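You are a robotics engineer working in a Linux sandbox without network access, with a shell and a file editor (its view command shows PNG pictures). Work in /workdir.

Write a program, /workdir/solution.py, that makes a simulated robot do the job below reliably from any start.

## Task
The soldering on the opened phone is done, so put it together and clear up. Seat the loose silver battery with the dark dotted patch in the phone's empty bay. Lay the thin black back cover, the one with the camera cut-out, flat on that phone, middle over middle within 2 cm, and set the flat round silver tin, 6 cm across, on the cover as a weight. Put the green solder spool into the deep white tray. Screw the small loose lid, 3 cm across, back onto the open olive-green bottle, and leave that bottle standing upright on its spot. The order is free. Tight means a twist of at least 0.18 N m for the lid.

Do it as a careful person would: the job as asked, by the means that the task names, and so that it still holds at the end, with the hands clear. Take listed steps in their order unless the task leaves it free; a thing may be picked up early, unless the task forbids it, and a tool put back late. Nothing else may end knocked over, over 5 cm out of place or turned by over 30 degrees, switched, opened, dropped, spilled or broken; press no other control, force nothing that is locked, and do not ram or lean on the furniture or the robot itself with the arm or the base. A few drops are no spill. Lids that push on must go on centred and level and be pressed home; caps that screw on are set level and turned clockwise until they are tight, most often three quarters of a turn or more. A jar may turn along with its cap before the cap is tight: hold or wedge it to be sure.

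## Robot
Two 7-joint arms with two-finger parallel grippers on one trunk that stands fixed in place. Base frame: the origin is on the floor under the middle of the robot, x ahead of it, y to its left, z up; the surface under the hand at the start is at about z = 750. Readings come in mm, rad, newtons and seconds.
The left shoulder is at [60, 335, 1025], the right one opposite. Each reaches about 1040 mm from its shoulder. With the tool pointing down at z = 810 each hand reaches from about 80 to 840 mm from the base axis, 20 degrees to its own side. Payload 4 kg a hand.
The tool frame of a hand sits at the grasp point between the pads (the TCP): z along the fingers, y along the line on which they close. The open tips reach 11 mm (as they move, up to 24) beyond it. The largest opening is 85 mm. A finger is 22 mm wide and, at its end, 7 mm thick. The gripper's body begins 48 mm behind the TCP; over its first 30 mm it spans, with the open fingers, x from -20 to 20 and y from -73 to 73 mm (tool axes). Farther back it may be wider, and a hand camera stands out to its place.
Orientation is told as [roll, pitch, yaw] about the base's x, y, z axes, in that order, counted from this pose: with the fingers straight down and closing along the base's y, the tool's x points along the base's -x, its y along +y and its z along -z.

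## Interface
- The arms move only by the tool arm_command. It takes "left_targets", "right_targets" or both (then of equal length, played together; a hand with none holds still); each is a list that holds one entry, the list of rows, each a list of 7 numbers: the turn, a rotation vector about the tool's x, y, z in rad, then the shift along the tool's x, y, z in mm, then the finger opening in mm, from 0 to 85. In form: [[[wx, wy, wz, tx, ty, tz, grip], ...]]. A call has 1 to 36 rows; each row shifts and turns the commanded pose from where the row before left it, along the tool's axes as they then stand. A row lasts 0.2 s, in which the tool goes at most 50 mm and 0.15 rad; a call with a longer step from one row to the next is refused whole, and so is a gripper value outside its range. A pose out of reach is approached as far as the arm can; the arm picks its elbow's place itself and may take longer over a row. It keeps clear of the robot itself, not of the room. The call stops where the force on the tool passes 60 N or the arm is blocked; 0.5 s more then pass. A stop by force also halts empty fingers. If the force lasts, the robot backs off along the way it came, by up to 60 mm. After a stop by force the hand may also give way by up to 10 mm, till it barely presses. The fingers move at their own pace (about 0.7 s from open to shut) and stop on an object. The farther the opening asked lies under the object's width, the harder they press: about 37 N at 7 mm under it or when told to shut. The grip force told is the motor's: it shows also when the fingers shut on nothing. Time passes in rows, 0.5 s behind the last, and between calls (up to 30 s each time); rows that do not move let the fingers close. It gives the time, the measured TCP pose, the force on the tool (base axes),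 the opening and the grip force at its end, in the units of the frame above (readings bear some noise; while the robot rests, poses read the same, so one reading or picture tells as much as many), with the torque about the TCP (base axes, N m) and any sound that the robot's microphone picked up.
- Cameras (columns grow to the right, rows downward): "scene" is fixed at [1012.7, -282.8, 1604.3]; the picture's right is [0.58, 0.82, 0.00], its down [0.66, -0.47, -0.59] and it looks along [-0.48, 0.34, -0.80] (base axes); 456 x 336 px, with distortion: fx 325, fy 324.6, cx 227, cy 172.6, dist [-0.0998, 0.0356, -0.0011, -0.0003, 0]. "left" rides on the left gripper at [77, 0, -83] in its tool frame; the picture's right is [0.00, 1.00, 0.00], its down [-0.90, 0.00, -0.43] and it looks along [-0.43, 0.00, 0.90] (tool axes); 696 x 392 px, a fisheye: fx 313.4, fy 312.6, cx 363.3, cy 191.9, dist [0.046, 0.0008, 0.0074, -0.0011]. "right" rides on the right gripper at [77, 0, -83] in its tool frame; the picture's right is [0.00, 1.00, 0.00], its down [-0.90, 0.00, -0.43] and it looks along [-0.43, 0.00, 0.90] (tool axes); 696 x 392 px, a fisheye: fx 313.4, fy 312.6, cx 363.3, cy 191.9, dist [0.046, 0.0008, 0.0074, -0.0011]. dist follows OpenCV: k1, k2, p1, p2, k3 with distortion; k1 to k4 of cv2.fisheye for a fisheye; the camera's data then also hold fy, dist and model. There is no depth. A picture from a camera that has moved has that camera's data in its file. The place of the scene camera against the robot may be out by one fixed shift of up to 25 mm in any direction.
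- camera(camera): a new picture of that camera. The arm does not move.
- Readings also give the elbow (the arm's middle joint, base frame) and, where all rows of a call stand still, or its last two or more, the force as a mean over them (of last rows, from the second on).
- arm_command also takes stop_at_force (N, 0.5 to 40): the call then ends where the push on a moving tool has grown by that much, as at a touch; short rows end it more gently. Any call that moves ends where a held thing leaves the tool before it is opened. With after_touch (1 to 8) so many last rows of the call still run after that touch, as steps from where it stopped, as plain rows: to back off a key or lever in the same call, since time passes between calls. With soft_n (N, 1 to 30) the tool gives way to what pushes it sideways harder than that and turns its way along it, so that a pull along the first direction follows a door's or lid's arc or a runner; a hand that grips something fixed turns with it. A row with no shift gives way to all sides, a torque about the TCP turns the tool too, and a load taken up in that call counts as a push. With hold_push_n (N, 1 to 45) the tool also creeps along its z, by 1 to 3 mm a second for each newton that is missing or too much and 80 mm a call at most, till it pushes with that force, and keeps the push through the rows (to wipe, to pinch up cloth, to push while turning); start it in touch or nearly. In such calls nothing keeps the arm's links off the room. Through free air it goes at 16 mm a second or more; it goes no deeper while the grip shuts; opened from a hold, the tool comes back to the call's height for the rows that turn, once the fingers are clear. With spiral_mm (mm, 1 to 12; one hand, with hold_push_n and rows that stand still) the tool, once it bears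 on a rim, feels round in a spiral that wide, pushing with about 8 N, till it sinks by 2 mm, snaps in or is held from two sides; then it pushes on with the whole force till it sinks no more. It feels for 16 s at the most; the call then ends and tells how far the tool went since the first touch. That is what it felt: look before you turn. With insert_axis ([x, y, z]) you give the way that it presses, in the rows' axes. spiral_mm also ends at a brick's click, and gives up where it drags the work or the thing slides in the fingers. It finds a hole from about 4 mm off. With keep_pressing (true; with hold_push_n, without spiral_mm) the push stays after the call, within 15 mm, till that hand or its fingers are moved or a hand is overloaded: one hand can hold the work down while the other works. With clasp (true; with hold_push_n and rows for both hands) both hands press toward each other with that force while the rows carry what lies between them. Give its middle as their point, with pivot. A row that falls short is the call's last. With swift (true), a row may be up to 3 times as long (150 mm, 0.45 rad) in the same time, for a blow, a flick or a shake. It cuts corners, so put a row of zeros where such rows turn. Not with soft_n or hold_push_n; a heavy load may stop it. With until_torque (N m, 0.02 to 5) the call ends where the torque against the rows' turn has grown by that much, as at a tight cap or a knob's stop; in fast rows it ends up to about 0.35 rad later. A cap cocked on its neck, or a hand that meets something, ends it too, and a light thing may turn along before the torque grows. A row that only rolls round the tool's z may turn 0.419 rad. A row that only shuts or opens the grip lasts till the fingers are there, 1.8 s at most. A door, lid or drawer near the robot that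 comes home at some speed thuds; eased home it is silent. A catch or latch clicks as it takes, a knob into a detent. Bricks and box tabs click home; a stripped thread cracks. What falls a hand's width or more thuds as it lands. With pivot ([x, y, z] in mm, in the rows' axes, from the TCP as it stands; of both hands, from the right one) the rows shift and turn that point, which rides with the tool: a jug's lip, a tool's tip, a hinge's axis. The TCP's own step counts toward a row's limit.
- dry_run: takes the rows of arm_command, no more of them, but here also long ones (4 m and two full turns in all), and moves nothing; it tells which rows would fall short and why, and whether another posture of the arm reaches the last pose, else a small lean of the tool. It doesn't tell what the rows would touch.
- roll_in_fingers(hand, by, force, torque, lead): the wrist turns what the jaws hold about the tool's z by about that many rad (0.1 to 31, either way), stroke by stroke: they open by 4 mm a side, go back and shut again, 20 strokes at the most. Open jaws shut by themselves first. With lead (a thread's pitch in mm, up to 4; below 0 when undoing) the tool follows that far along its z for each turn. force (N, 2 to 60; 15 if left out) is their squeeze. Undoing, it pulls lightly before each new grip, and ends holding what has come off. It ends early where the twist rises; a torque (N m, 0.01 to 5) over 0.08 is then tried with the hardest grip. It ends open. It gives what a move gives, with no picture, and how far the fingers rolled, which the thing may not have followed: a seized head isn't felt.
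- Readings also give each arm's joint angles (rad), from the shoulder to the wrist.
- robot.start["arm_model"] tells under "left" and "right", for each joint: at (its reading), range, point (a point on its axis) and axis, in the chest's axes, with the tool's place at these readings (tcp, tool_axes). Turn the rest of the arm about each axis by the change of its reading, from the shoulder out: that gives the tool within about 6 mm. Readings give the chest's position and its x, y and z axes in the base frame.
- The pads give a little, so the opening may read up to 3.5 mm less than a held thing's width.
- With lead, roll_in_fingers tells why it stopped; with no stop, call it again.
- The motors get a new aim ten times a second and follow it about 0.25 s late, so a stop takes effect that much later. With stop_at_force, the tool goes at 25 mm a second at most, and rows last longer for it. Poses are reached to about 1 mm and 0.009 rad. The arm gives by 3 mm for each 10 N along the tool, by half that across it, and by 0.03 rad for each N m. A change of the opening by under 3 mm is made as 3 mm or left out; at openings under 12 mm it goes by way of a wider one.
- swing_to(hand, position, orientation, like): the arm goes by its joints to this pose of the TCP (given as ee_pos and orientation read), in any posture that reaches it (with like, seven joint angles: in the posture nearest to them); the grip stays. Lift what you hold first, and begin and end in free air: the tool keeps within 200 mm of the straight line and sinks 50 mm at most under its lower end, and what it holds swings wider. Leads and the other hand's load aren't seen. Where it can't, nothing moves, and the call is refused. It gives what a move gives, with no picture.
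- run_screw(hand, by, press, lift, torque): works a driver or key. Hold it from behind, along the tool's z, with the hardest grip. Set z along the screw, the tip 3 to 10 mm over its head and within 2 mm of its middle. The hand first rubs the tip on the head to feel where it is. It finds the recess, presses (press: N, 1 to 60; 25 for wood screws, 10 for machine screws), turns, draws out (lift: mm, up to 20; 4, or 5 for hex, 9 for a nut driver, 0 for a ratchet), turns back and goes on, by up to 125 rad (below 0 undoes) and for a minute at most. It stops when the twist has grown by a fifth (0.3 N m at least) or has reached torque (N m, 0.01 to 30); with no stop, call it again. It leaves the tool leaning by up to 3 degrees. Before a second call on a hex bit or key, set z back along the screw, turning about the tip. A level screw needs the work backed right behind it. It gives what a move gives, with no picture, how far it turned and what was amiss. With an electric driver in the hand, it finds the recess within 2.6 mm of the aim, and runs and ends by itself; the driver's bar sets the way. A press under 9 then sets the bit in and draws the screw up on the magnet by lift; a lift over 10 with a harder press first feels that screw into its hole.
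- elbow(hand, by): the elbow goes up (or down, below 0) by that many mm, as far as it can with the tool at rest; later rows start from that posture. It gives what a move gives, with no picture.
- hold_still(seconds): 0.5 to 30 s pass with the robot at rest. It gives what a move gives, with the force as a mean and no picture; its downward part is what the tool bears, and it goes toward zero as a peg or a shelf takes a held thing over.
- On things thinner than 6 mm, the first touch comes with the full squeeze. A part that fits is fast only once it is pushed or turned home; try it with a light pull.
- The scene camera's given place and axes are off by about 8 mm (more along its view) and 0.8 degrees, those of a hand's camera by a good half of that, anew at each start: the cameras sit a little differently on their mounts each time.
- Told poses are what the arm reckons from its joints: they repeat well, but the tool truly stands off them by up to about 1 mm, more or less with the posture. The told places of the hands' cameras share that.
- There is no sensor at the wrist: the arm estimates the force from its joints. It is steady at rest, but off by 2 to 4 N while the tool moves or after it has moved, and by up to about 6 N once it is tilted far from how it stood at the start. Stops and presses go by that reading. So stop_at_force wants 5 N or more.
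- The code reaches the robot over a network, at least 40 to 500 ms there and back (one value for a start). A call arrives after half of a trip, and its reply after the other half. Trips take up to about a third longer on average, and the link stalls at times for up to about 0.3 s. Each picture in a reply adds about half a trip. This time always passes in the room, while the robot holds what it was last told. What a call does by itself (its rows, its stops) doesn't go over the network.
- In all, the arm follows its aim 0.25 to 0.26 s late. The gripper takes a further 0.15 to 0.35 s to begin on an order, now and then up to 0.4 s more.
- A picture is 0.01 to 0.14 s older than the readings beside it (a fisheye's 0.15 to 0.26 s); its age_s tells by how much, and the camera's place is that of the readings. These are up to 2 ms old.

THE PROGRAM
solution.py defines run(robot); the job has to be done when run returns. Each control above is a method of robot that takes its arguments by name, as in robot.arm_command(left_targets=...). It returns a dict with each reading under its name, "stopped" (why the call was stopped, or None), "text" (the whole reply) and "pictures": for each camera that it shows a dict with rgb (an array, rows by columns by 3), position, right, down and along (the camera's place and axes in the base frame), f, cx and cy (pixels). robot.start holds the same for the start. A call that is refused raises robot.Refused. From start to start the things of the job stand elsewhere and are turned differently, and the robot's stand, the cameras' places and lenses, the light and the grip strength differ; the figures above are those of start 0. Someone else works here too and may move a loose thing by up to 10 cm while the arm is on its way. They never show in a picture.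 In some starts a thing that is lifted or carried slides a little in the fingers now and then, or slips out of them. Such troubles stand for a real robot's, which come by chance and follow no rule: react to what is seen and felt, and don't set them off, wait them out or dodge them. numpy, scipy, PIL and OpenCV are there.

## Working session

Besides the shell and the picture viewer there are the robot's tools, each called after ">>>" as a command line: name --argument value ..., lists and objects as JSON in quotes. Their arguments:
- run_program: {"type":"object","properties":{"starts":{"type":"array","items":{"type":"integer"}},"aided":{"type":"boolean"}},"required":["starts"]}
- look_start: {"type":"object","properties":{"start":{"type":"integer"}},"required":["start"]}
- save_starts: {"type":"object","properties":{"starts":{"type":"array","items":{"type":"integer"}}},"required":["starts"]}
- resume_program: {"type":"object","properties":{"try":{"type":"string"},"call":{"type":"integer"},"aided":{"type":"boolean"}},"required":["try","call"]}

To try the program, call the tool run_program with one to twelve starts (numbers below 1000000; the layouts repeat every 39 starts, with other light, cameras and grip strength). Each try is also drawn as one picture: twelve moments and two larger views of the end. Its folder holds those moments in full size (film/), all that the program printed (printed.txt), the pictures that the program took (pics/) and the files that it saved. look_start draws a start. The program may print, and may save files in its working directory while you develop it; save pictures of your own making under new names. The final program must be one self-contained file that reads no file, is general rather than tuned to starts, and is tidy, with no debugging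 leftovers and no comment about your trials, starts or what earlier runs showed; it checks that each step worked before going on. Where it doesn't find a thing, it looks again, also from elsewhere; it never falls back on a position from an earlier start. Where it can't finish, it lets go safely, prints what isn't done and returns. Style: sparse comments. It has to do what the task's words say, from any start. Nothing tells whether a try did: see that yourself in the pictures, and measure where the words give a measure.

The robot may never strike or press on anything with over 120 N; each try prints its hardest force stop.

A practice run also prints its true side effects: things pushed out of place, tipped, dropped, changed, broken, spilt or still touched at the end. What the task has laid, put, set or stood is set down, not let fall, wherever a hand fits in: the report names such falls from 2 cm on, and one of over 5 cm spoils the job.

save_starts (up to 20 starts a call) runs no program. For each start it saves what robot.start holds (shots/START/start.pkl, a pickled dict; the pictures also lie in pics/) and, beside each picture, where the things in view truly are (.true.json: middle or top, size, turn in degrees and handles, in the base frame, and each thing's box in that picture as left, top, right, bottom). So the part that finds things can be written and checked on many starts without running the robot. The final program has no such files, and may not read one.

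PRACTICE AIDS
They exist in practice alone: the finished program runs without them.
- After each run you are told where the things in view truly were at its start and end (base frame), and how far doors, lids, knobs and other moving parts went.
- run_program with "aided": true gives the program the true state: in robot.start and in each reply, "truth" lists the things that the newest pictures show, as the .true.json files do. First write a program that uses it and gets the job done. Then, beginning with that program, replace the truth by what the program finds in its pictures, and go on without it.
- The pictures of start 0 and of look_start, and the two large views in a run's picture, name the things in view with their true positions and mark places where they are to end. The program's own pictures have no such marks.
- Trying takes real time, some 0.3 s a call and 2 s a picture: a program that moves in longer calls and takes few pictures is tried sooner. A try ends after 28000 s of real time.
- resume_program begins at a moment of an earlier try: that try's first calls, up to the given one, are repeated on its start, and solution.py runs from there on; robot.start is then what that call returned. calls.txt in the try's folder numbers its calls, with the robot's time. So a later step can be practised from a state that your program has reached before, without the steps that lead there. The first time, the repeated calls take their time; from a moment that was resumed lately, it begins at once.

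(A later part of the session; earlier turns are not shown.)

View /workdir/runs/061_start172/film.png

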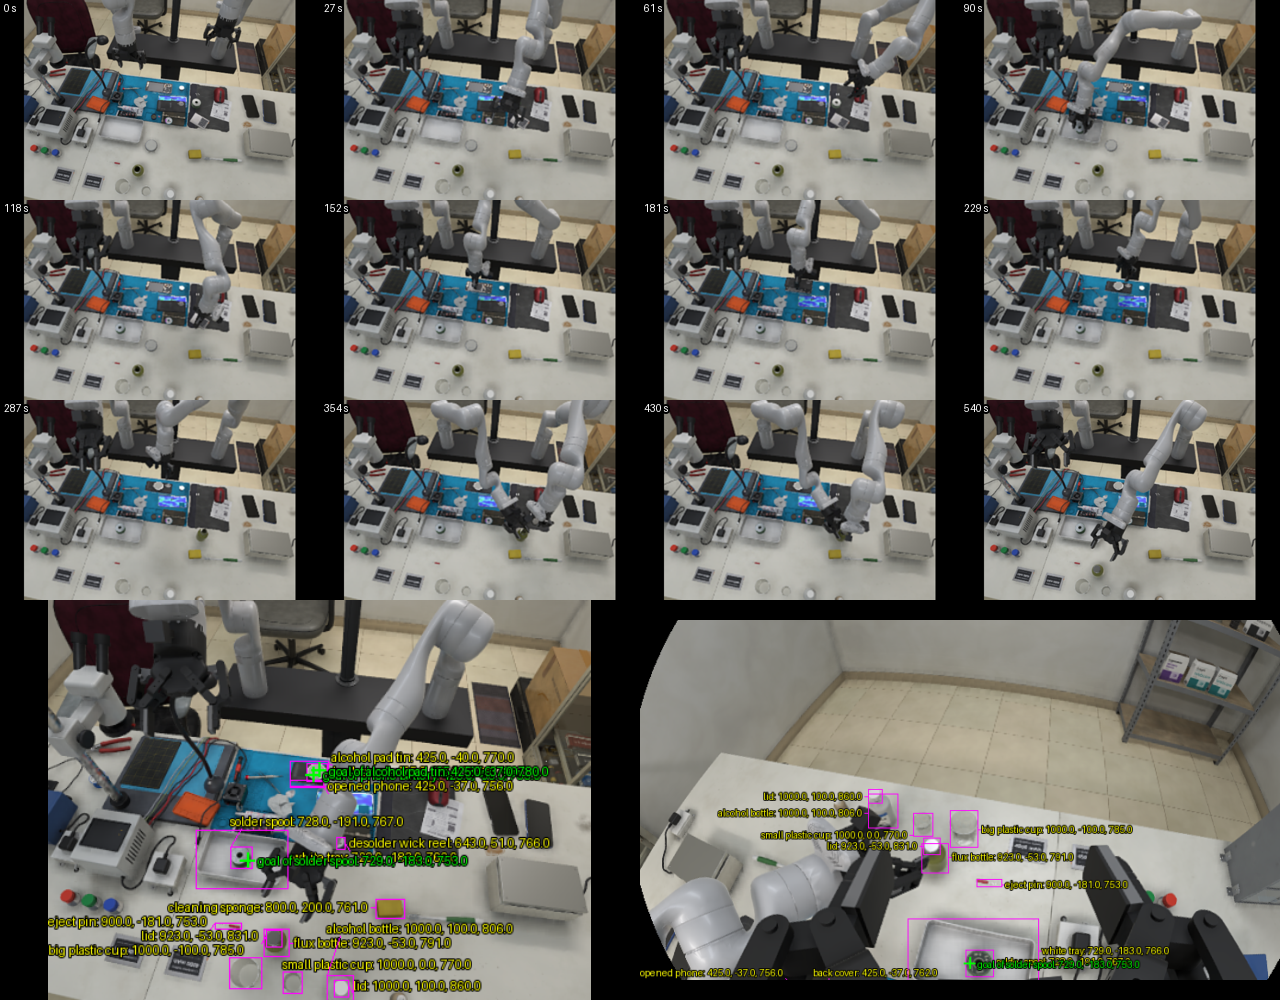

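>>> run_program --starts '[173,174,175,176,177,178,179,180,181,182]' --aided false

```text
start 173: the program ran to its end; ended at 1110 s after 509 calls; force stops 0; side effects: none; picture: runs/062_start173/film.png
truly, at the start (base frame, mm): phone battery middle [600.0, 230.0, 754.0], turned -90.0 degrees; phone battery bay top [424.0, -55.0, 755.0], turned -90.0 degrees; back cover middle [550.0, 53.0, 765.0], turned -85.0 degrees; opened phone middle [424.0, -37.0, 756.0], turned -90.0 degrees; alcohol pad tin middle [832.0, 8.0, 757.0], turned 75.0 degrees; solder spool middle [514.0, 210.0, 765.0], turned 172.0 degrees; white tray top [784.0, -178.0, 753.0], turned -108.0 degrees; flux bottle middle [744.0, 72.0, 791.0], turned 173.0 degrees; lamp head middle [471.0, -280.0, 1115.0], turned to -0.0 degrees (shut 0.0, open 50.0); mouse wheel middle [454.0, 326.0, 777.0], turned to -0.0 degrees (shut 0.0, open 360.0); secondary mouse button middle [455.0, 309.0, 771.0], turned to -0.0 degrees (shut 0.0, open 2.0); primary mouse button middle [456.0, 343.0, 771.0], turned to -0.0 degrees (shut 0.0, open 2.0); mouse pad middle [506.0, 265.0, 751.0], turned -90.0 degrees; computer mouse middle [426.0, 326.0, 771.0], turned -91.0 degrees; job sheet middle [514.0, 340.0, 752.0], its own corners [[455.0, 405.0, 750.0], [435.0, 302.0, 752.0], [572.0, 274.0, 752.0], [593.0, 377.0, 752.0]], 100% lying open; gooseneck lamp middle [511.0, -331.0, 947.0], turned -90.0 degrees
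truly, at the end (base frame, mm): phone battery bay top [424.0, -55.0, 755.0], turned -90.0 degrees; back cover middle [421.0, -38.0, 762.0], turned -89.0 degrees; opened phone middle [424.0, -37.0, 756.0], turned -90.0 degrees; alcohol pad tin middle [421.0, -39.0, 770.0], turned 31.0 degrees; solder spool middle [783.0, -180.0, 767.0], turned -170.0 degrees; white tray top [784.0, -178.0, 753.0], turned -108.0 degrees; flux bottle middle [745.0, 69.0, 791.0], turned 143.0 degrees; lid middle [745.0, 69.0, 831.0], turned 73.0 degrees; desolder wick reel middle [643.0, 50.0, 766.0], turned -80.0 degrees; board holder middle [615.0, 74.0, 764.0], turned -90.0 degrees; holder jaw middle [615.0, 33.0, 767.0], slid to -0.0 (shut 0.0, open 35.0); sim card middle [618.0, -4.0, 753.0], turned -98.0 degrees; rosin pot middle [629.0, -32.0, 758.0], turned -90.0 degrees; cleaning sponge middle [800.0, 200.0, 761.0]; phone case middle [512.0, 56.0, 758.0], turned -85.0 degrees; sim card holder middle [498.0, 65.0, 755.0], turned -85.0 degrees
truly, parts that move: lamp head turns from 0 (shut) to 50 (open) degrees: -0 at the start, -0 to -0 on the way, -0 at the end; mouse wheel turns from 0 (shut) to 360 (open) degrees: -0 at the start, -0 to -0 on the way, -0 at the end; secondary mouse button turns from 0 (shut) to 2 (open) degrees: -0 at the start, -0 to -0 on the way, -0 at the end; primary mouse button turns from 0 (shut) to 2 (open) degrees: -0 at the start, -0 to -0 on the way, -0 at the end; holder jaw slides from 0 (shut) to 35 (open) mm: -0 at the start, -0 to -0 on the way, -0 at the end; heating plate switch slides from 0 (shut) to 8 (open) mm: -0 at the start, -0 to -0 on the way, -0 at the end; heat dial turns from 0 (shut) to 180 (open) degrees: 0 at the start,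 0 to 0 on the way, 0 at the end; tweezers leg turns from 0 (shut) to 4 (open) degrees: -0 at the start, -0 to -0 on the way, -0 at the end
seat_battery: the left arm did not get there (stopped in row 6 (left hand): the held thing left the tool; the commanded pose is now the measured one)
lay_cover: the left arm did not get there (stopped in row 8 (left hand): the held thing left the tool; the commanded pose is now the measured one)
weigh_cover: the left arm did not get there (stopped in row 4 (left hand): the held thing left the tool; the commanded pose is now the measured one)
close_bottle: the lid does not come tight
close_bottle: the bottle turns out to be open
close_bottle: the lid does not find the thread
close_bottle: the right arm did not get there (stopped (left hand): the held thing left the tool; the commanded pose is now the measured one)
close_bottle: the left arm did not get there (stopped in row 9 (left hand): the held thing left the tool; the commanded pose is now the measured one)
All done.

start 174: the program ran to its end; ended at 448 s after 237 calls; force stops 0; side effects: none; picture: runs/062_start174/film.png
truly, at the start (base frame, mm): phone battery middle [600.0, 230.0, 754.0], turned -90.0 degrees; phone battery bay top [424.0, -55.0, 755.0], turned -90.0 degrees; back cover middle [550.0, 53.0, 765.0], turned -85.0 degrees; opened phone middle [424.0, -37.0, 756.0], turned -90.0 degrees; alcohol pad tin middle [925.0, 255.0, 757.0], turned 141.0 degrees; solder spool middle [518.0, 218.0, 765.0], turned -46.0 degrees; white tray top [729.0, -183.0, 753.0], turned -90.0 degrees; flux bottle middle [855.0, -108.0, 791.0], turned -43.0 degrees; lamp head middle [471.0, -280.0, 1115.0], turned to -0.0 degrees (shut 0.0, open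 50.0); gooseneck lamp middle [511.0, -331.0, 947.0], turned -90.0 degrees; precision screwdriver middle [459.0, -183.0, 762.0], turned 15.0 degrees; tweezers middle [470.0, -178.0, 755.0], turned -130.0 degrees; screwdriver swivel cap middle [471.0, -244.0, 760.0], turned to -7.6 degrees (shut 0.0, open 360.0); tweezers leg middle [478.0, -175.0, 755.0], turned to -0.0 degrees (shut 0.0, open 4.0); fan rotor middle [543.0, -258.0, 782.0], turned to 0.0 degrees (shut 0.0, open 360.0); rubber-grip screwdriver middle [458.0, -280.0, 761.0], turned 4.0 degrees
truly, at the end (base frame, mm): phone battery bay top [424.0, -55.0, 755.0], turned -90.0 degrees; back cover middle [424.0, -36.0, 762.0], turned -90.0 degrees; opened phone middle [424.0, -36.0, 756.0], turned -90.0 degrees; alcohol pad tin middle [423.0, -38.0, 770.0], turned 105.0 degrees; solder spool middle [724.0, -185.0, 767.0], turned -59.0 degrees; white tray top [729.0, -183.0, 753.0], turned -90.0 degrees; flux bottle middle [856.0, -111.0, 791.0], turned -54.0 degrees; lid middle [856.0, -111.0, 831.0], turned 93.0 degrees; eject pin middle [900.0, -181.0, 753.0], turned -90.0 degrees; white tray middle [729.0, -183.0, 766.0], turned -90.0 degrees; big plastic cup middle [1000.0, -100.0, 785.0], turned -90.0 degrees; rosin pot middle [629.0, -32.0, 758.0], turned -90.0 degrees; black glue tube middle [637.0, -169.0, 765.0], turned 26.0 degrees; small plastic cup middle [1000.0, 0.0, 770.0], turned -90.0 degrees; desolder wick reel middle [643.0, 50.0, 766.0], turned -80.0 degrees; sim card middle [618.0, -4.0, 753.0], turned -98.0 degrees
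truly, parts that move: lamp head turns from 0 (shut) to 50 (open) degrees: -0 at the start, -0 to -0 on the way, -0 at the end; screwdriver swivel cap turns from 0 (shut) to 360 (open) degrees: -7.6 at the start, -7.6 to -7.6 on the way, -7.6 at the end; tweezers leg turns from 0 (shut) to 4 (open) degrees: -0 at the start, -0 to -0 on the way, -0 at the end; fan rotor turns from 0 (shut) to 360 (open) degrees: 0 at the start, 0 to 0 on the way, 0 at the end; secondary mouse button turns from 0 (shut) to 2 (open) degrees: -0 at the start, -0 to -0 on the way, -0 at the end; primary mouse button turns from 0 (shut) to 2 (open) degrees: -0 at the start, -0 to -0 on the way, -0 at the end; mouse wheel turns from 0 (shut) to 360 (open) degrees: -0 at the start, -0 to -0 on the way, -0 at the end; holder jaw slides from 0 (shut) to 35 (open) mm: -0 at the start, -0 to -0 on the way, -0 at the end
weigh_cover: the fingers did not get round the tin
All done.

start 175: the program ran to its end; ended at 467 s after 260 calls; force stops 0; side effects: none; picture: runs/062_start175/film.png
truly, at the start (base frame, mm): phone battery middle [600.0, 230.0, 754.0], turned -90.0 degrees; phone battery bay top [424.0, -55.0, 755.0], turned -90.0 degrees; back cover middle [550.0, 53.0, 765.0], turned -85.0 degrees; opened phone middle [424.0, -37.0, 756.0], turned -90.0 degrees; alcohol pad tin middle [809.0, 68.0, 757.0], turned -109.0 degrees; solder spool middle [393.0, 237.0, 765.0], turned 93.0 degrees; white tray top [771.0, -142.0, 753.0], turned 103.0 degrees; flux bottle middle [709.0, 115.0, 791.0], turned -176.0 degrees; lamp head middle [471.0, -280.0, 1115.0], turned to -0.0 degrees (shut 0.0, open 50.0); gooseneck lamp middle [511.0, -331.0, 947.0], turned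 -90.0 degrees; secondary mouse button middle [455.0, 309.0, 771.0], turned to -0.0 degrees (shut 0.0, open 2.0); mouse wheel middle [454.0, 326.0, 777.0], turned to -0.0 degrees (shut 0.0, open 360.0); precision screwdriver middle [459.0, -183.0, 762.0], turned 15.0 degrees; tweezers middle [470.0, -178.0, 755.0], turned -130.0 degrees; tweezers leg middle [478.0, -175.0, 755.0], turned to -0.0 degrees (shut 0.0, open 4.0); mouse pad middle [506.0, 265.0, 751.0], turned -90.0 degrees
truly, at the end (base frame, mm): phone battery bay top [424.0, -54.0, 755.0], turned -90.0 degrees; back cover middle [424.0, -35.0, 762.0], turned -90.0 degrees; opened phone middle [424.0, -35.0, 756.0], turned -90.0 degrees; alcohol pad tin middle [423.0, -35.0, 770.0], turned -135.0 degrees; solder spool middle [769.0, -143.0, 767.0], turned -125.0 degrees; white tray top [771.0, -142.0, 753.0], turned 103.0 degrees; flux bottle middle [710.0, 113.0, 791.0], turned -168.0 degrees; lid middle [710.0, 113.0, 831.0], turned 117.0 degrees; desolder wick reel middle [643.0, 50.0, 766.0], turned -80.0 degrees; board holder middle [615.0, 74.0, 764.0], turned -90.0 degrees; sim card middle [618.0, -4.0, 753.0], turned -98.0 degrees; cleaning sponge middle [800.0, 200.0, 761.0]; rosin pot middle [629.0, -32.0, 758.0], turned -90.0 degrees; phone case middle [512.0, 56.0, 758.0], turned -85.0 degrees; sim card holder middle [498.0, 65.0, 755.0], turned -85.0 degrees; mouse pad middle [506.0, 265.0, 751.0], turned -90.0 degrees
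truly, parts that move: lamp head turns from 0 (shut) to 50 (open) degrees: -0 at the start, -0 to -0 on the way, -0 at the end; secondary mouse button turns from 0 (shut) to 2 (open) degrees: -0 at the start, -0 to -0 on the way, -0 at the end; mouse wheel turns from 0 (shut) to 360 (open) degrees: -0 at the start, -0 to -0 on the way, -0 at the end; tweezers leg turns from 0 (shut) to 4 (open) degrees: -0 at the start, -0 to -0 on the way, -0 at the end; primary mouse button turns from 0 (shut) to 2 (open) degrees: -0 at the start, -0 to -0 on the way, -0 at the end; holder jaw slides from 0 (shut) to 35 (open) mm: -0 at the start, -0 to -0 on the way, -0 at the end; heating plate switch slides from 0 (shut) to 8 (open) mm: -0 at the start, -0 to -0 on the way, -0 at the end; heat dial turns from 0 (shut) to 180 (open) degrees: 0 at the start, 0 to 0 on the way, 0 at the end
close_bottle: the bottle has been moved
All done.

start 176: the program ran to its end; ended at 545 s after 297 calls; force stops 0; side effects: none; picture: runs/062_start176/film.png
truly, at the start (base frame, mm): phone battery middle [600.0, 230.0, 754.0], turned -90.0 degrees; phone battery bay top [424.0, -55.0, 755.0], turned -90.0 degrees; back cover middle [550.0, 54.0, 765.0], turned -85.0 degrees; opened phone middle [424.0, -36.0, 756.0], turned -90.0 degrees; alcohol pad tin middle [738.0, 239.0, 757.0], turned 174.0 degrees; solder spool middle [389.0, 239.0, 765.0], turned 166.0 degrees; white tray top [729.0, -183.0, 753.0], turned -90.0 degrees; flux bottle middle [767.0, 108.0, 791.0], turned 139.0 degrees; lamp head middle [471.0, -280.0, 1115.0], turned to -0.0 degrees (shut 0.0, open 50.0); gooseneck lamp middle [511.0, -330.0, 947.0], turned -90.0 degrees; fan rotor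 middle [544.0, -257.0, 782.0], turned to 0.0 degrees (shut 0.0, open 360.0); small cooling fan middle [552.0, -257.0, 770.0], turned -91.0 degrees; precision screwdriver middle [459.0, -183.0, 762.0], turned 15.0 degrees; crumpled tissue middle [554.0, -122.0, 763.0]; tweezers leg middle [478.0, -175.0, 755.0], turned to -0.0 degrees (shut 0.0, open 4.0); tweezers middle [470.0, -177.0, 755.0], turned -130.0 degrees
truly, at the end (base frame, mm): phone battery bay top [425.0, -55.0, 755.0], turned -90.0 degrees; back cover middle [425.0, -37.0, 762.0], turned -90.0 degrees; opened phone middle [425.0, -37.0, 756.0], turned -90.0 degrees; alcohol pad tin middle [424.0, -35.0, 770.0], turned 136.0 degrees; solder spool middle [728.0, -184.0, 767.0], turned -82.0 degrees; white tray top [729.0, -183.0, 753.0], turned -90.0 degrees; flux bottle middle [769.0, 109.0, 791.0], turned 169.0 degrees; lid middle [769.0, 109.0, 831.0], turned 113.0 degrees; desolder wick reel middle [642.0, 50.0, 766.0], turned -80.0 degrees; cleaning sponge middle [800.0, 200.0, 761.0]; board holder middle [615.0, 74.0, 764.0], turned -90.0 degrees; holder jaw middle [615.0, 33.0, 767.0], slid to -0.0 (shut 0.0, open 35.0); rosin pot middle [629.0, -32.0, 758.0], turned -90.0 degrees; phone case middle [512.0, 56.0, 758.0], turned -84.0 degrees; sim card holder middle [498.0, 65.0, 755.0], turned -84.0 degrees; lid middle [1000.0, 100.0, 860.0], turned -90.0 degrees
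truly, parts that move: lamp head turns from 0 (shut) to 50 (open) degrees: -0 at the start, -0 to -0 on the way, -0 at the end; fan rotor turns from 0 (shut) to 360 (open) degrees: 0 at the start, 0 to 0 on the way, 0 at the end; tweezers leg turns from 0 (shut) to 4 (open) degrees: -0 at the start, -0 to -0 on the way, -0 at the end; secondary mouse button turns from 0 (shut) to 2 (open) degrees: -0 at the start, -0 to -0 on the way, -0 at the end; mouse wheel turns from 0 (shut) to 360 (open) degrees: -0 at the start, -0 to -0 on the way, -0 at the end; primary mouse button turns from 0 (shut) to 2 (open) degrees: -0 at the start, -0 to -0 on the way, -0 at the end; holder jaw slides from 0 (shut) to 35 (open) mm: -0 at the start, -0 to -0 on the way, -0 at the end; heating plate switch slides from 0 (shut) to 8 (open) mm: -0 at the start, -0 to -0 on the way, -0 at the end
seat_battery: the left arm did not get there (stopped in row 7 (left hand): the held thing left the tool; the commanded pose is now the measured one)
lay_cover: the left arm did not get there (stopped in row 6 (left hand): the held thing left the tool; the commanded pose is now the measured one)
lay_cover: the left arm did not get there (stopped in row 3 (left hand): the held thing left the tool; the commanded pose is now the measured one)
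All done.

start 177: the program ran to its end; ended at 524 s after 297 calls; force stops 0; side effects: none; picture: runs/062_start177/film.png
truly, at the start (base frame, mm): phone battery middle [660.0, 226.0, 754.0], turned -86.0 degrees; phone battery bay top [474.0, -55.0, 755.0], turned -90.0 degrees; back cover middle [600.0, 54.0, 765.0], turned -85.0 degrees; opened phone middle [474.0, -36.0, 756.0], turned -90.0 degrees; alcohol pad tin middle [893.0, -59.0, 757.0], turned -160.0 degrees; solder spool middle [582.0, 247.0, 765.0], turned -2.0 degrees; white tray top [779.0, -183.0, 753.0], turned -90.0 degrees; flux bottle middle [959.0, 107.0, 791.0], turned 71.0 degrees; lamp head middle [521.0, -280.0, 1115.0], turned to -0.0 degrees (shut 0.0, open 50.0); gooseneck lamp middle [561.0, -330.0, 947.0], turned -90.0 degrees; precision screwdriver middle [509.0, -183.0, 762.0], turned 15.0 degrees; lid middle [460.0, 100.0, 758.0], turned -90.0 degrees; tweezers middle [520.0, -177.0, 755.0], turned -130.0 degrees; screwdriver swivel cap middle [522.0, -244.0, 760.0], turned to -7.6 degrees (shut 0.0, open 360.0); tweezers leg middle [528.0, -175.0, 755.0], turned to -0.0 degrees (shut 0.0, open 4.0); rubber-grip screwdriver middle [508.0, -280.0, 761.0], turned 4.0 degrees
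truly, at the end (base frame, mm): phone battery bay top [474.0, -55.0, 755.0], turned -90.0 degrees; back cover middle [474.0, -37.0, 762.0], turned -89.0 degrees; opened phone middle [474.0, -37.0, 756.0], turned -90.0 degrees; alcohol pad tin middle [475.0, -37.0, 770.0], turned -161.0 degrees; solder spool middle [779.0, -183.0, 767.0], turned 41.0 degrees; white tray top [779.0, -184.0, 753.0], turned -90.0 degrees; flux bottle middle [961.0, 107.0, 791.0], turned 103.0 degrees; lid middle [961.0, 107.0, 831.0], turned 177.0 degrees; lid middle [1050.0, 100.0, 860.0], turned -90.0 degrees; cleaning sponge middle [850.0, 200.0, 761.0]; alcohol bottle middle [1050.0, 100.0, 806.0], turned -90.0 degrees; needle cap middle [1061.0, 247.0, 798.0], turned -90.0 degrees; needle bottle middle [1050.0, 230.0, 774.0], turned -90.0 degrees; small plastic cup middle [1050.0, 0.0, 770.0], turned -90.0 degrees; lamp head middle [521.0, -280.0, 1115.0], turned to -0.0 degrees (shut 0.0, open 50.0); desolder wick reel middle [692.0, 50.0, 766.0], turned -80.0 degrees
truly, parts that move: lamp head turns from 0 (shut) to 50 (open) degrees: -0 at the start, -0 to -0 on the way, -0 at the end; screwdriver swivel cap turns from 0 (shut) to 360 (open) degrees: -7.6 at the start, -7.6 to -7.6 on the way, -7.6 at the end; tweezers leg turns from 0 (shut) to 4 (open) degrees: -0 at the start, -0 to -0 on the way, -0 at the end; secondary mouse button turns from 0 (shut) to 2 (open) degrees: -0 at the start, -0 to -0 on the way, -0 at the end; primary mouse button turns from 0 (shut) to 2 (open) degrees: -0 at the start, -0 to -0 on the way, -0 at the end; mouse wheel turns from 0 (shut) to 360 (open) degrees: -0 at the start, -0 to -0 on the way, -0 at the end; holder jaw slides from 0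 (shut) to 35 (open) mm: -0 at the start, -0 to -0 on the way, -0 at the end; heating plate switch slides from 0 (shut) to 8 (open) mm: -0 at the start, -0 to -0 on the way, -0 at the end
seat_battery: the left arm did not get there (stopped in row 3 (left hand): the held thing left the tool; the commanded pose is now the measured one)
lay_cover: the left arm did not get there (stopped in row 6 (left hand): the held thing left the tool; the commanded pose is now the measured one)
weigh_cover: the left arm did not get there (stopped in row 8 (left hand): the held thing left the tool; the commanded pose is now the measured one)
All done.

start 178: the program ran to its end; ended at 484 s after 245 calls; force stops 0; side effects: none; picture: runs/062_start178/film.png
truly, at the start (base frame, mm): phone battery middle [575.0, 205.0, 754.0], turned 90.0 degrees; phone battery bay top [374.0, -55.0, 755.0], turned -90.0 degrees; back cover middle [500.0, 53.0, 765.0], turned -85.0 degrees; opened phone middle [374.0, -37.0, 756.0], turned -90.0 degrees; alcohol pad tin middle [880.0, 188.0, 757.0], turned -43.0 degrees; solder spool middle [444.0, 202.0, 765.0], turned 155.0 degrees; white tray top [760.0, -114.0, 753.0], turned -86.0 degrees; flux bottle middle [660.0, 70.0, 791.0], turned -90.0 degrees; lamp head middle [421.0, -280.0, 1115.0], turned to -0.0 degrees (shut 0.0, open 50.0); crumpled tissue middle [504.0, -122.0, 763.0]; opening pick middle [451.0, -104.0, 753.0], turned -123.0 degrees; silicone repair mat middle [457.0, -77.0, 753.0], turned -90.0 degrees; tweezers middle [420.0, -178.0, 755.0], turned -130.0 degrees; tweezers leg middle [428.0, -175.0, 755.0], turned to -0.0 degrees (shut 0.0, open 4.0); precision screwdriver middle [409.0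, -183.0, 762.0], turned 15.0 degrees; cap of the black glue tube middle [586.0, -109.0, 770.0], turned 26.0 degrees
truly, at the end (base frame, mm): phone battery bay top [374.0, -55.0, 755.0], turned -90.0 degrees; back cover middle [374.0, -37.0, 762.0], turned -90.0 degrees; opened phone middle [374.0, -37.0, 756.0], turned -90.0 degrees; alcohol pad tin middle [371.0, -38.0, 770.0], turned -83.0 degrees; solder spool middle [759.0, -116.0, 767.0], turned 156.0 degrees; white tray top [760.0, -114.0, 753.0], turned -86.0 degrees; flux bottle middle [661.0, 68.0, 791.0], turned -135.0 degrees; lid middle [661.0, 68.0, 831.0], turned 111.0 degrees; desolder wick reel middle [593.0, 50.0, 766.0], turned -80.0 degrees; board holder middle [565.0, 74.0, 764.0], turned -90.0 degrees; holder jaw middle [565.0, 33.0, 767.0], slid to -0.0 (shut 0.0, open 35.0); rosin pot middle [579.0, -32.0, 758.0], turned -90.0 degrees; phone case middle [462.0, 56.0, 758.0], turned -85.0 degrees; sim card holder middle [448.0, 65.0, 755.0], turned -85.0 degrees; cleaning sponge middle [750.0, 200.0, 761.0]; cap of the black glue tube middle [586.0, -109.0, 770.0], turned 26.0 degrees
truly, parts that move: lamp head turns from 0 (shut) to 50 (open) degrees: -0 at the start, -0 to -0 on the way, -0 at the end; tweezers leg turns from 0 (shut) to 4 (open) degrees: -0 at the start, -0 to -0 on the way, -0 at the end; holder jaw slides from 0 (shut) to 35 (open) mm: -0 at the start, -0 to -0 on the way, -0 at the end; secondary mouse button turns from 0 (shut) to 2 (open) degrees: -0 at the start, -0 to -0 on the way, -0 at the end; mouse wheel turns from 0 (shut) to 360 (open) degrees: -0 at the start, -0 to -0 on the way, -0 at the end; primary mouse button turns from 0 (shut) to 2 (open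) degrees: -0 at the start, -0 to -0 on the way, -0 at the end; heating plate switch slides from 0 (shut) to 8 (open) mm: -0 at the start, -0 to -0 on the way, -0 at the end; heat dial turns from 0 (shut) to 180 (open) degrees: 0 at the start, 0 to 0 on the way, 0 at the end
stow_spool: the fingers did not get round the spool
All done.

start 179: the program ran to its end; ended at 443 s after 226 calls; force stops 0; side effects: none; picture: runs/062_start179/film.png
truly, at the start (base frame, mm): phone battery middle [565.0, 251.0, 754.0], turned -6.0 degrees; phone battery bay top [374.0, -5.0, 755.0], turned -90.0 degrees; back cover middle [500.0, 103.0, 765.0], turned -85.0 degrees; opened phone middle [374.0, 13.0, 756.0], turned -90.0 degrees; alcohol pad tin middle [848.0, 361.0, 757.0], turned 69.0 degrees; solder spool middle [336.0, 277.0, 765.0], turned 17.0 degrees; white tray top [738.0, -87.0, 753.0], turned -64.0 degrees; flux bottle middle [854.0, 138.0, 791.0], turned 12.0 degrees; lamp head middle [421.0, -230.0, 1115.0], turned to -0.0 degrees (shut 0.0, open 50.0); gooseneck lamp middle [461.0, -281.0, 947.0], turned -90.0 degrees; crumpled tissue middle [504.0, -72.0, 763.0]; opening pick middle [451.0, -54.0, 753.0], turned -123.0 degrees; mouse wheel middle [404.0, 376.0, 777.0], turned to -0.0 degrees (shut 0.0, open 360.0); silicone repair mat middle [457.0, -27.0, 753.0], turned -90.0 degrees; tweezers middle [420.0, -128.0, 755.0], turned -130.0 degrees; primary mouse button middle [406.0, 393.0, 771.0], turned to -0.0 degrees (shut 0.0, open 2.0)
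truly, at the end (base frame, mm): phone battery bay top [374.0, -5.0, 755.0], turned -90.0 degrees; back cover middle [374.0, 13.0, 762.0], turned -90.0 degrees; opened phone middle [374.0, 13.0, 756.0], turned -90.0 degrees; alcohol pad tin middle [373.0, 15.0, 770.0], turned 21.0 degrees; solder spool middle [739.0, -87.0, 767.0], turned 157.0 degrees; white tray top [738.0, -87.0, 753.0], turned -64.0 degrees; flux bottle middle [891.0, 178.0, 791.0], turned -31.0 degrees; lid middle [891.0, 178.0, 831.0], turned 116.0 degrees; lid middle [953.0, 151.0, 860.0], turned -93.0 degrees; alcohol bottle middle [953.0, 151.0, 806.0], turned -93.0 degrees; cleaning sponge middle [750.0, 250.0, 761.0]; needle cap middle [961.0, 297.0, 798.0], turned -90.0 degrees; needle bottle middle [950.0, 280.0, 774.0], turned -90.0 degrees; small plastic cup middle [950.0, 50.0, 770.0], turned -90.0 degrees; toothbrush middle [755.0, 390.0, 758.0], turned -86.0 degrees; big plastic cup middle [950.0, -50.0, 785.0], turned -90.0 degrees
truly, parts that move: lamp head turns from 0 (shut) to 50 (open) degrees: -0 at the start, -0 to -0 on the way, -0 at the end; mouse wheel turns from 0 (shut) to 360 (open) degrees: -0 at the start, -0 to -0 on the way, -0 at the end; primary mouse button turns from 0 (shut) to 2 (open) degrees: -0 at the start, -0 to -0 on the way, -0 at the end; secondary mouse button turns from 0 (shut) to 2 (open) degrees: -0 at the start, -0 to -0 on the way, -0 at the end; heating plate switch slides from 0 (shut) to 8 (open) mm: -0 at the start, -0 to -0 on the way, -0 at the end; holder jaw slides from 0 (shut) to 35 (open) mm: -0 at the start, -0 to -0 on the way, -0 at the end; tweezers leg turns from 0 (shut) to 4 (open) degrees: -0 at the start, -0 to -0 on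 the way, -0 at the end; heat dial turns from 0 (shut) to 180 (open) degrees: 0 at the start, 0 to 0 on the way, 0 at the end
All done.

start 180: the program ran to its end; ended at 431 s after 235 calls; force stops 0; side effects: none; picture: runs/062_start180/film.png
truly, at the start (base frame, mm): phone battery middle [662.0, 212.0, 754.0], turned -122.0 degrees; phone battery bay top [474.0, -55.0, 755.0], turned -90.0 degrees; back cover middle [600.0, 54.0, 765.0], turned -85.0 degrees; opened phone middle [474.0, -36.0, 756.0], turned -90.0 degrees; alcohol pad tin middle [870.0, -9.0, 757.0], turned 0.0 degrees; solder spool middle [552.0, 223.0, 765.0], turned 107.0 degrees; white tray top [815.0, -202.0, 753.0], turned -83.0 degrees; flux bottle middle [807.0, 98.0, 791.0], turned -90.0 degrees; lamp head middle [521.0, -280.0, 1115.0], turned to -0.0 degrees (shut 0.0, open 50.0); gooseneck lamp middle [561.0, -330.0, 947.0], turned -90.0 degrees; precision screwdriver middle [509.0, -183.0, 762.0], turned 15.0 degrees; tweezers middle [520.0, -177.0, 755.0], turned -130.0 degrees; tweezers leg middle [528.0, -175.0, 755.0], turned to -0.0 degrees (shut 0.0, open 4.0); crumpled tissue middle [604.0, -122.0, 763.0]; opening pick middle [551.0, -104.0, 753.0], turned -123.0 degrees; silicone repair mat middle [557.0, -77.0, 753.0], turned -90.0 degrees
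truly, at the end (base frame, mm): phone battery bay top [474.0, -56.0, 755.0], turned -90.0 degrees; back cover middle [474.0, -37.0, 762.0], turned -90.0 degrees; opened phone middle [474.0, -37.0, 756.0], turned -90.0 degrees; alcohol pad tin middle [473.0, -36.0, 770.0], turned -10.0 degrees; solder spool middle [818.0, -204.0, 767.0], turned 124.0 degrees; white tray top [815.0, -202.0, 753.0], turned -83.0 degrees; flux bottle middle [808.0, 99.0, 791.0], turned -100.0 degrees; lid middle [808.0, 99.0, 831.0], turned 112.0 degrees; desolder wick reel middle [692.0, 50.0, 766.0], turned -80.0 degrees; board holder middle [665.0, 74.0, 764.0], turned -90.0 degrees; holder jaw middle [665.0, 33.0, 767.0], slid to -0.0 (shut 0.0, open 35.0); cleaning sponge middle [850.0, 200.0, 761.0]; rosin pot middle [679.0, -32.0, 758.0], turned -90.0 degrees; lamp head middle [521.0, -280.0, 1115.0], turned to -0.0 degrees (shut 0.0, open 50.0); phone case middle [561.0, 56.0, 758.0], turned -85.0 degrees; cap of the black glue tube middle [686.0, -109.0, 770.0], turned 26.0 degrees
truly, parts that move: lamp head turns from 0 (shut) to 50 (open) degrees: -0 at the start, -0 to -0 on the way, -0 at the end; tweezers leg turns from 0 (shut) to 4 (open) degrees: -0 at the start, -0 to -0 on the way, -0 at the end; secondary mouse button turns from 0 (shut) to 2 (open) degrees: -0 at the start, -0 to -0 on the way, -0 at the end; mouse wheel turns from 0 (shut) to 360 (open) degrees: -0 at the start, -0 to -0 on the way, -0 at the end; primary mouse button turns from 0 (shut) to 2 (open) degrees: -0 at the start, -0 to -0 on the way, -0 at the end; holder jaw slides from 0 (shut) to 35 (open) mm: -0 at the start, -0 to -0 on the way, -0 at the end; heating plate switch slides from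 0 (shut) to 8 (open) mm: -0 at the start, -0 to -0 on the way, -0 at the end; heat dial turns from 0 (shut) to 180 (open) degrees: 0 at the start, 0 to 0 on the way, 0 at the end
seat_battery: the left arm did not get there (stopped in row 1 (left hand): the held thing left the tool; the commanded pose is now the measured one)
All done.

start 181: the program ran to its end; ended at 441 s after 227 calls; force stops 0; side effects: flux bottle was pushed out of place; picture: runs/062_start181/film.png
truly, at the start (base frame, mm): phone battery middle [650.0, 230.0, 754.0], turned -90.0 degrees; phone battery bay top [474.0, -55.0, 755.0], turned -90.0 degrees; back cover middle [600.0, 53.0, 765.0], turned -85.0 degrees; opened phone middle [474.0, -37.0, 756.0], turned -90.0 degrees; alcohol pad tin middle [960.0, 291.0, 757.0], turned -167.0 degrees; solder spool middle [537.0, 208.0, 765.0], turned 150.0 degrees; white tray top [807.0, -164.0, 753.0], turned 80.0 degrees; flux bottle middle [762.0, 195.0, 791.0], turned 51.0 degrees; lamp head middle [521.0, -280.0, 1115.0], turned to -0.0 degrees (shut 0.0, open 50.0); mouse wheel middle [504.0, 326.0, 777.0], turned to -0.0 degrees (shut 0.0, open 360.0); primary mouse button middle [506.0, 343.0, 771.0], turned to -0.0 degrees (shut 0.0, open 2.0); secondary mouse button middle [505.0, 309.0, 771.0], turned to -0.0 degrees (shut 0.0, open 2.0); computer mouse middle [476.0, 326.0, 771.0], turned -91.0 degrees; job sheet middle [564.0, 340.0, 752.0], its own corners [[505.0, 405.0, 750.0], [485.0, 302.0, 752.0], [622.0, 274.0, 752.0], [643.0, 377.0, 752.0]], 100% lying open; mobile phone middle [520.0, 510.0, 754.0], turned -82.0 degrees; precision screwdriver middle [509.0, -183.0, 762.0], turned 15.0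 degrees
truly, at the end (base frame, mm): phone battery bay top [474.0, -56.0, 755.0], turned -90.0 degrees; back cover middle [471.0, -36.0, 762.0], turned -89.0 degrees; opened phone middle [474.0, -37.0, 756.0], turned -90.0 degrees; alcohol pad tin middle [478.0, -39.0, 770.0], turned 149.0 degrees; solder spool middle [806.0, -165.0, 767.0], turned 152.0 degrees; white tray top [807.0, -164.0, 753.0], turned 80.0 degrees; flux bottle middle [569.0, 236.0, 793.0], turned -177.0 degrees; lid middle [569.0, 236.0, 833.0], turned 155.0 degrees; secondary mouse button middle [505.0, 309.0, 771.0], turned to -0.0 degrees (shut 0.0, open 2.0); primary mouse button middle [506.0, 343.0, 771.0], turned to -0.0 degrees (shut 0.0, open 2.0); computer mouse middle [476.0, 326.0, 771.0], turned -91.0 degrees; mouse pad middle [555.0, 265.0, 751.0], turned -90.0 degrees; job sheet middle [564.0, 340.0, 752.0], its own corners [[505.0, 405.0, 750.0], [485.0, 302.0, 752.0], [622.0, 274.0, 752.0], [643.0, 377.0, 752.0]], 100% lying open; lamp head middle [521.0, -280.0, 1115.0], turned to -0.0 degrees (shut 0.0, open 50.0); mobile phone middle [520.0, 510.0, 754.0], turned -82.0 degrees; sim card holder middle [548.0, 66.0, 755.0], turned -85.0 degrees
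truly, parts that move: lamp head turns from 0 (shut) to 50 (open) degrees: -0 at the start, -0 to -0 on the way, -0 at the end; mouse wheel turns from 0 (shut) to 360 (open) degrees: -0 at the start, -0 to -0 on the way, -0 at the end; primary mouse button turns from 0 (shut) to 2 (open) degrees: -0 at the start, -0 to -0 on the way, -0 at the end; secondary mouse button turns from 0 (shut) to 2 (open) degrees: -0 at the start, -0 to -0 on the way, -0 at the end; tweezers leg turns from 0 (shut) to 4 (open) degrees: -0 at the start, -0 to -0 on the way, -0 at the end; holder jaw slides from 0 (shut) to 35 (open) mm: -0 at the start, -0 to -0 on the way, -0 at the end; heating plate switch slides from 0 (shut) to 8 (open) mm: -0 at the start, -0 to -0 on the way, -0 at the end; heat dial turns from 0 (shut) to 180 (open) degrees: 0 at the start, 0 to 0 on the way, 0 at the end
close_bottle: the bottle has fallen over
All done.

start 182: the program ran to its end; ended at 475 s after 257 calls; force stops 0; side effects: none; picture: runs/062_start182/film.png
truly, at the start (base frame, mm): phone battery middle [600.0, 280.0, 754.0], turned -90.0 degrees; phone battery bay top [424.0, -5.0, 755.0], turned -90.0 degrees; back cover middle [550.0, 103.0, 765.0], turned -85.0 degrees; opened phone middle [424.0, 13.0, 756.0], turned -90.0 degrees; alcohol pad tin middle [708.0, 339.0, 757.0], turned 60.0 degrees; solder spool middle [393.0, 268.0, 765.0], turned 105.0 degrees; white tray top [729.0, -133.0, 753.0], turned -90.0 degrees; flux bottle middle [745.0, 26.0, 791.0], turned 60.0 degrees; lamp head middle [471.0, -230.0, 1115.0], turned to -0.0 degrees (shut 0.0, open 50.0); gooseneck lamp middle [511.0, -281.0, 947.0], turned -90.0 degrees; secondary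 mouse button middle [455.0, 359.0, 771.0], turned to -0.0 degrees (shut 0.0, open 2.0); mouse wheel middle [454.0, 376.0, 777.0], turned to -0.0 degrees (shut 0.0, open 360.0); precision screwdriver middle [459.0, -133.0, 762.0], turned 15.0 degrees; tweezers middle [470.0, -128.0, 755.0], turned -130.0 degrees; tweezers leg middle [478.0, -125.0, 755.0], turned to -0.0 degrees (shut 0.0, open 4.0); mouse pad middle [506.0, 315.0, 751.0], turned -90.0 degrees
truly, at the end (base frame, mm): phone battery bay top [424.0, -5.0, 755.0], turned -90.0 degrees; back cover middle [421.0, 13.0, 762.0], turned -90.0 degrees; opened phone middle [424.0, 13.0, 756.0], turned -90.0 degrees; alcohol pad tin middle [422.0, 12.0, 770.0], turned 17.0 degrees; solder spool middle [724.0, -133.0, 767.0], turned 26.0 degrees; white tray top [729.0, -133.0, 753.0], turned -90.0 degrees; flux bottle middle [745.0, 25.0, 791.0], turned 63.0 degrees; lid middle [745.0, 25.0, 831.0], turned -157.0 degrees; desolder wick reel middle [643.0, 100.0, 766.0], turned -80.0 degrees; rosin pot middle [629.0, 18.0, 758.0], turned -90.0 degrees; board holder middle [615.0, 124.0, 764.0], turned -90.0 degrees; cap of the black glue tube middle [636.0, -59.0, 770.0], turned 26.0 degrees; cleaning sponge middle [800.0, 250.0, 761.0]; black glue tube middle [637.0, -119.0, 765.0], turned 26.0 degrees; white tray middle [729.0, -133.0, 766.0], turned -90.0 degrees; phone case middle [512.0, 106.0, 758.0], turned -85.0 degrees
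truly, parts that move: lamp head turns from 0 (shut) to 50 (open) degrees: -0 at the start, -0 to -0 on the way, -0 at the end; secondary mouse button turns from 0 (shut) to 2 (open) degrees: -0 at the start, -0 to -0 on the way, -0 at the end; mouse wheel turns from 0 (shut) to 360 (open) degrees: -0 at the start, -0 to -0 on the way, -0 at the end; tweezers leg turns from 0 (shut) to 4 (open) degrees: -0 at the start, -0 to -0 on the way, -0 at the end; primary mouse button turns from 0 (shut) to 2 (open) degrees: -0 at the start, -0 to -0 on the way, -0 at the end; holder jaw slides from 0 (shut) to 35 (open) mm: -0 at the start, -0 to -0 on the way, -0 at the end; heat dial turns from 0 (shut) to 180 (open) degrees: 0 at the start, 0 to 0 on the way, 0 at the end; heating plate switch slides from 0 (shut) to 8 (open) mm: -0 at the start, -0 to -0 on the way, -0 at the end
close_bottle: the bottle has been moved
All done.
```

View /workdir/runs/062_start181/film.png

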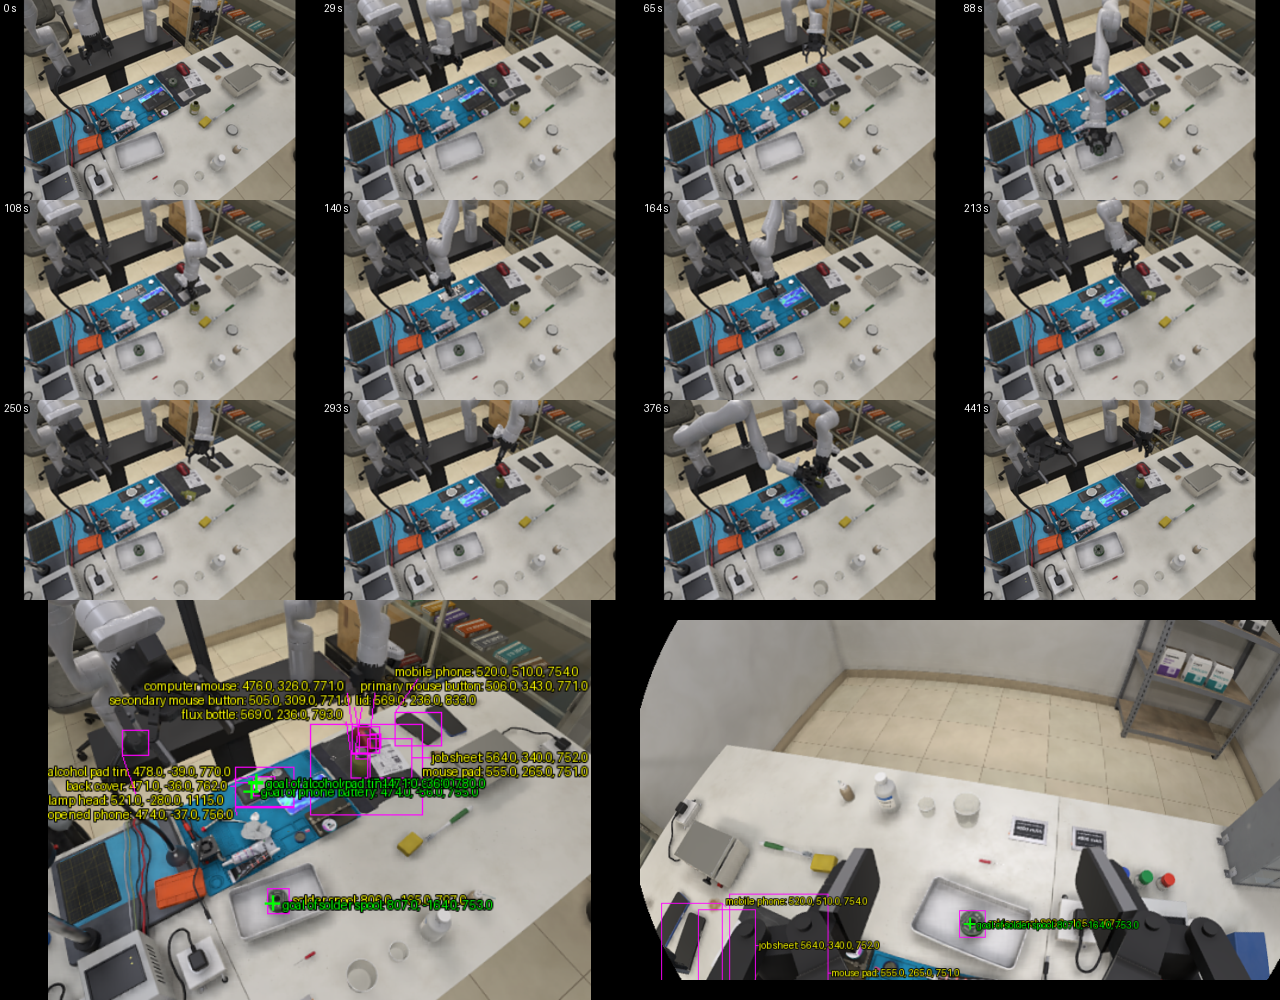

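```bash
cd /workdir; sed -n 1,400p runs/062_start181/calls.txt | cut -c1-170 | sed -n 100,230p; ls runs/062_start181/pics | head -200 | tr '\n' ' '
```

```text
100 182.7 s arm_command
101 188.5 s arm_command
102 188.6 s camera
103 189.7 s arm_command
104 191.0 s arm_command
105 191.8 s arm_command
106 194.6 s arm_command
107 195.3 s arm_command
108 196.9 s arm_command
109 198.1 s arm_command
110 199.4 s arm_command
111 201.0 s arm_command
112 201.9 s arm_command
113 204.0 s arm_command
114 205.1 s arm_command
115 205.2 s camera
116 207.3 s arm_command
117 208.5 s arm_command
118 208.6 s camera
119 212.7 s arm_command
120 213.8 s arm_command
121 213.9 s camera
122 216.3 s arm_command
123 217.5 s arm_command
124 217.5 s camera
125 219.9 s arm_command
126 221.2 s arm_command
127 221.3 s camera
128 222.6 s arm_command
129 225.3 s arm_command
130 226.0 s arm_command
131 236.0 s swing_to
132 237.2 s arm_command
133 237.2 s camera
134 240.1 s arm_command
135 242.1 s arm_command
136 242.1 s camera
137 243.4 s arm_command
138 245.6 s arm_command
139 246.7 s arm_command
140 246.8 s camera
141 248.9 s arm_command
142 250.1 s arm_command
143 250.2 s camera
144 252.6 s arm_command
145 253.8 s arm_command
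146 253.8 s camera
147 257.0 s arm_command
148 258.9 s arm_command
149 258.9 s camera
150 263.6 s arm_command
151 265.0 s arm_command
152 268.6 s arm_command
153 270.0 s arm_command
154 271.1 s arm_command
155 276.8 s arm_command
156 277.6 s arm_command
157 280.8 s arm_command
158 281.9 s arm_command
159 283.3 s arm_command
160 285.4 s arm_command
161 285.5 s camera
162 286.5 s arm_command
163 288.6 s arm_command
164 289.7 s arm_command
165 289.8 s camera
166 293.2 s arm_command
167 294.4 s arm_command
168 294.4 s camera
169 297.8 s arm_command
170 299.0 s arm_command
171 299.0 s camera
172 301.0 s arm_command
173 302.2 s arm_command
174 302.2 s camera
175 303.8 s arm_command
176 305.0 s arm_command
177 305.0 s camera
178 306.4 s arm_command
179 307.6 s arm_command
180 307.6 s camera
181 310.6 s arm_command
182 312.4 s arm_command
183 312.5 s camera
184 315.6 s arm_command
185 316.8 s arm_command
186 316.8 s camera
187 321.4 s arm_command
188 322.7 s arm_command
189 322.8 s camera
190 323.8 s arm_command
191 327.6 s arm_command
192 328.4 s arm_command
193 329.7 s arm_command
194 331.1 s arm_command
195 332.6 s arm_command
196 333.4 s arm_command
197 335.4 s arm_command
198 339.8 s swing_to
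199 341.6 s arm_command
200 343.6 s arm_command
201 343.6 s camera
202 345.2 s arm_command
203 345.4 s camera
204 347.0 s arm_command
205 347.0 s camera
206 348.6 s arm_command
207 350.0 s arm_command
208 350.0 s camera
209 354.4 s arm_command
210 355.2 s arm_command
211 357.4 s arm_command
212 358.9 s arm_command
213 375.7 s arm_command
214 382.9 s roll_in_fingers
215 386.3 s arm_command
216 394.1 s roll_in_fingers
217 397.2 s arm_command
218 412.4 s roll_in_fingers
219 415.6 s arm_command
220 428.0 s roll_in_fingers
221 428.9 s arm_command
222 430.3 s arm_command
223 431.4 s arm_command
224 432.8 s arm_command
225 435.4 s arm_command
226 439.8 s swing_to
227 440.5 s arm_command
000_left.json 000_left.png 000_right.json 000_right.png 000_scene.json 000_scene.png 007_left.json 007_left.png 011_left.json 011_left.png 014_left.json 014_left.png 018_left.json 018_left.png 021_left.json 021_left.png 025_left.json 025_left.png 029_left.json 029_left.png 033_left.json 033_left.png 042_left.json 042_left.png 051_left.json 051_left.png 052_left.json 052_left.png 057_left.json 057_left.png 062_left.json 062_left.png 073_left.json 073_left.png 080_left.json 080_left.png 091_left.json 091_left.png 096_left.json 096_left.png 104_left.json 104_left.png 111_left.json 111_left.png 116_left.json 116_left.png 124_left.json 124_left.png 138_left.json 138_left.png 141_left.json 141_left.png 145_left.json 145_left.png 148_left.json 148_left.png 151_left.json 151_left.png 159_left.json 159_left.png 162_left.json 162_left.png 166_left.json 166_left.png 170_left.json 170_left.png 173_left.json 173_left.png 176_left.json 176_left.png 190_left.json 190_left.png 194_left.json 194_left.png 198_left.json 198_left.png 201_left.json 201_left.png 204_left.json 204_left.png 207_left.json 207_left.png 210_left.json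 210_left.png 214_left.json 214_left.png 217_left.json 217_left.png 220_left.json 220_left.png 233_left.json 233_left.png 236_left.json 236_left.png 238_left.json 238_left.png 241_left.json 241_left.png 
```

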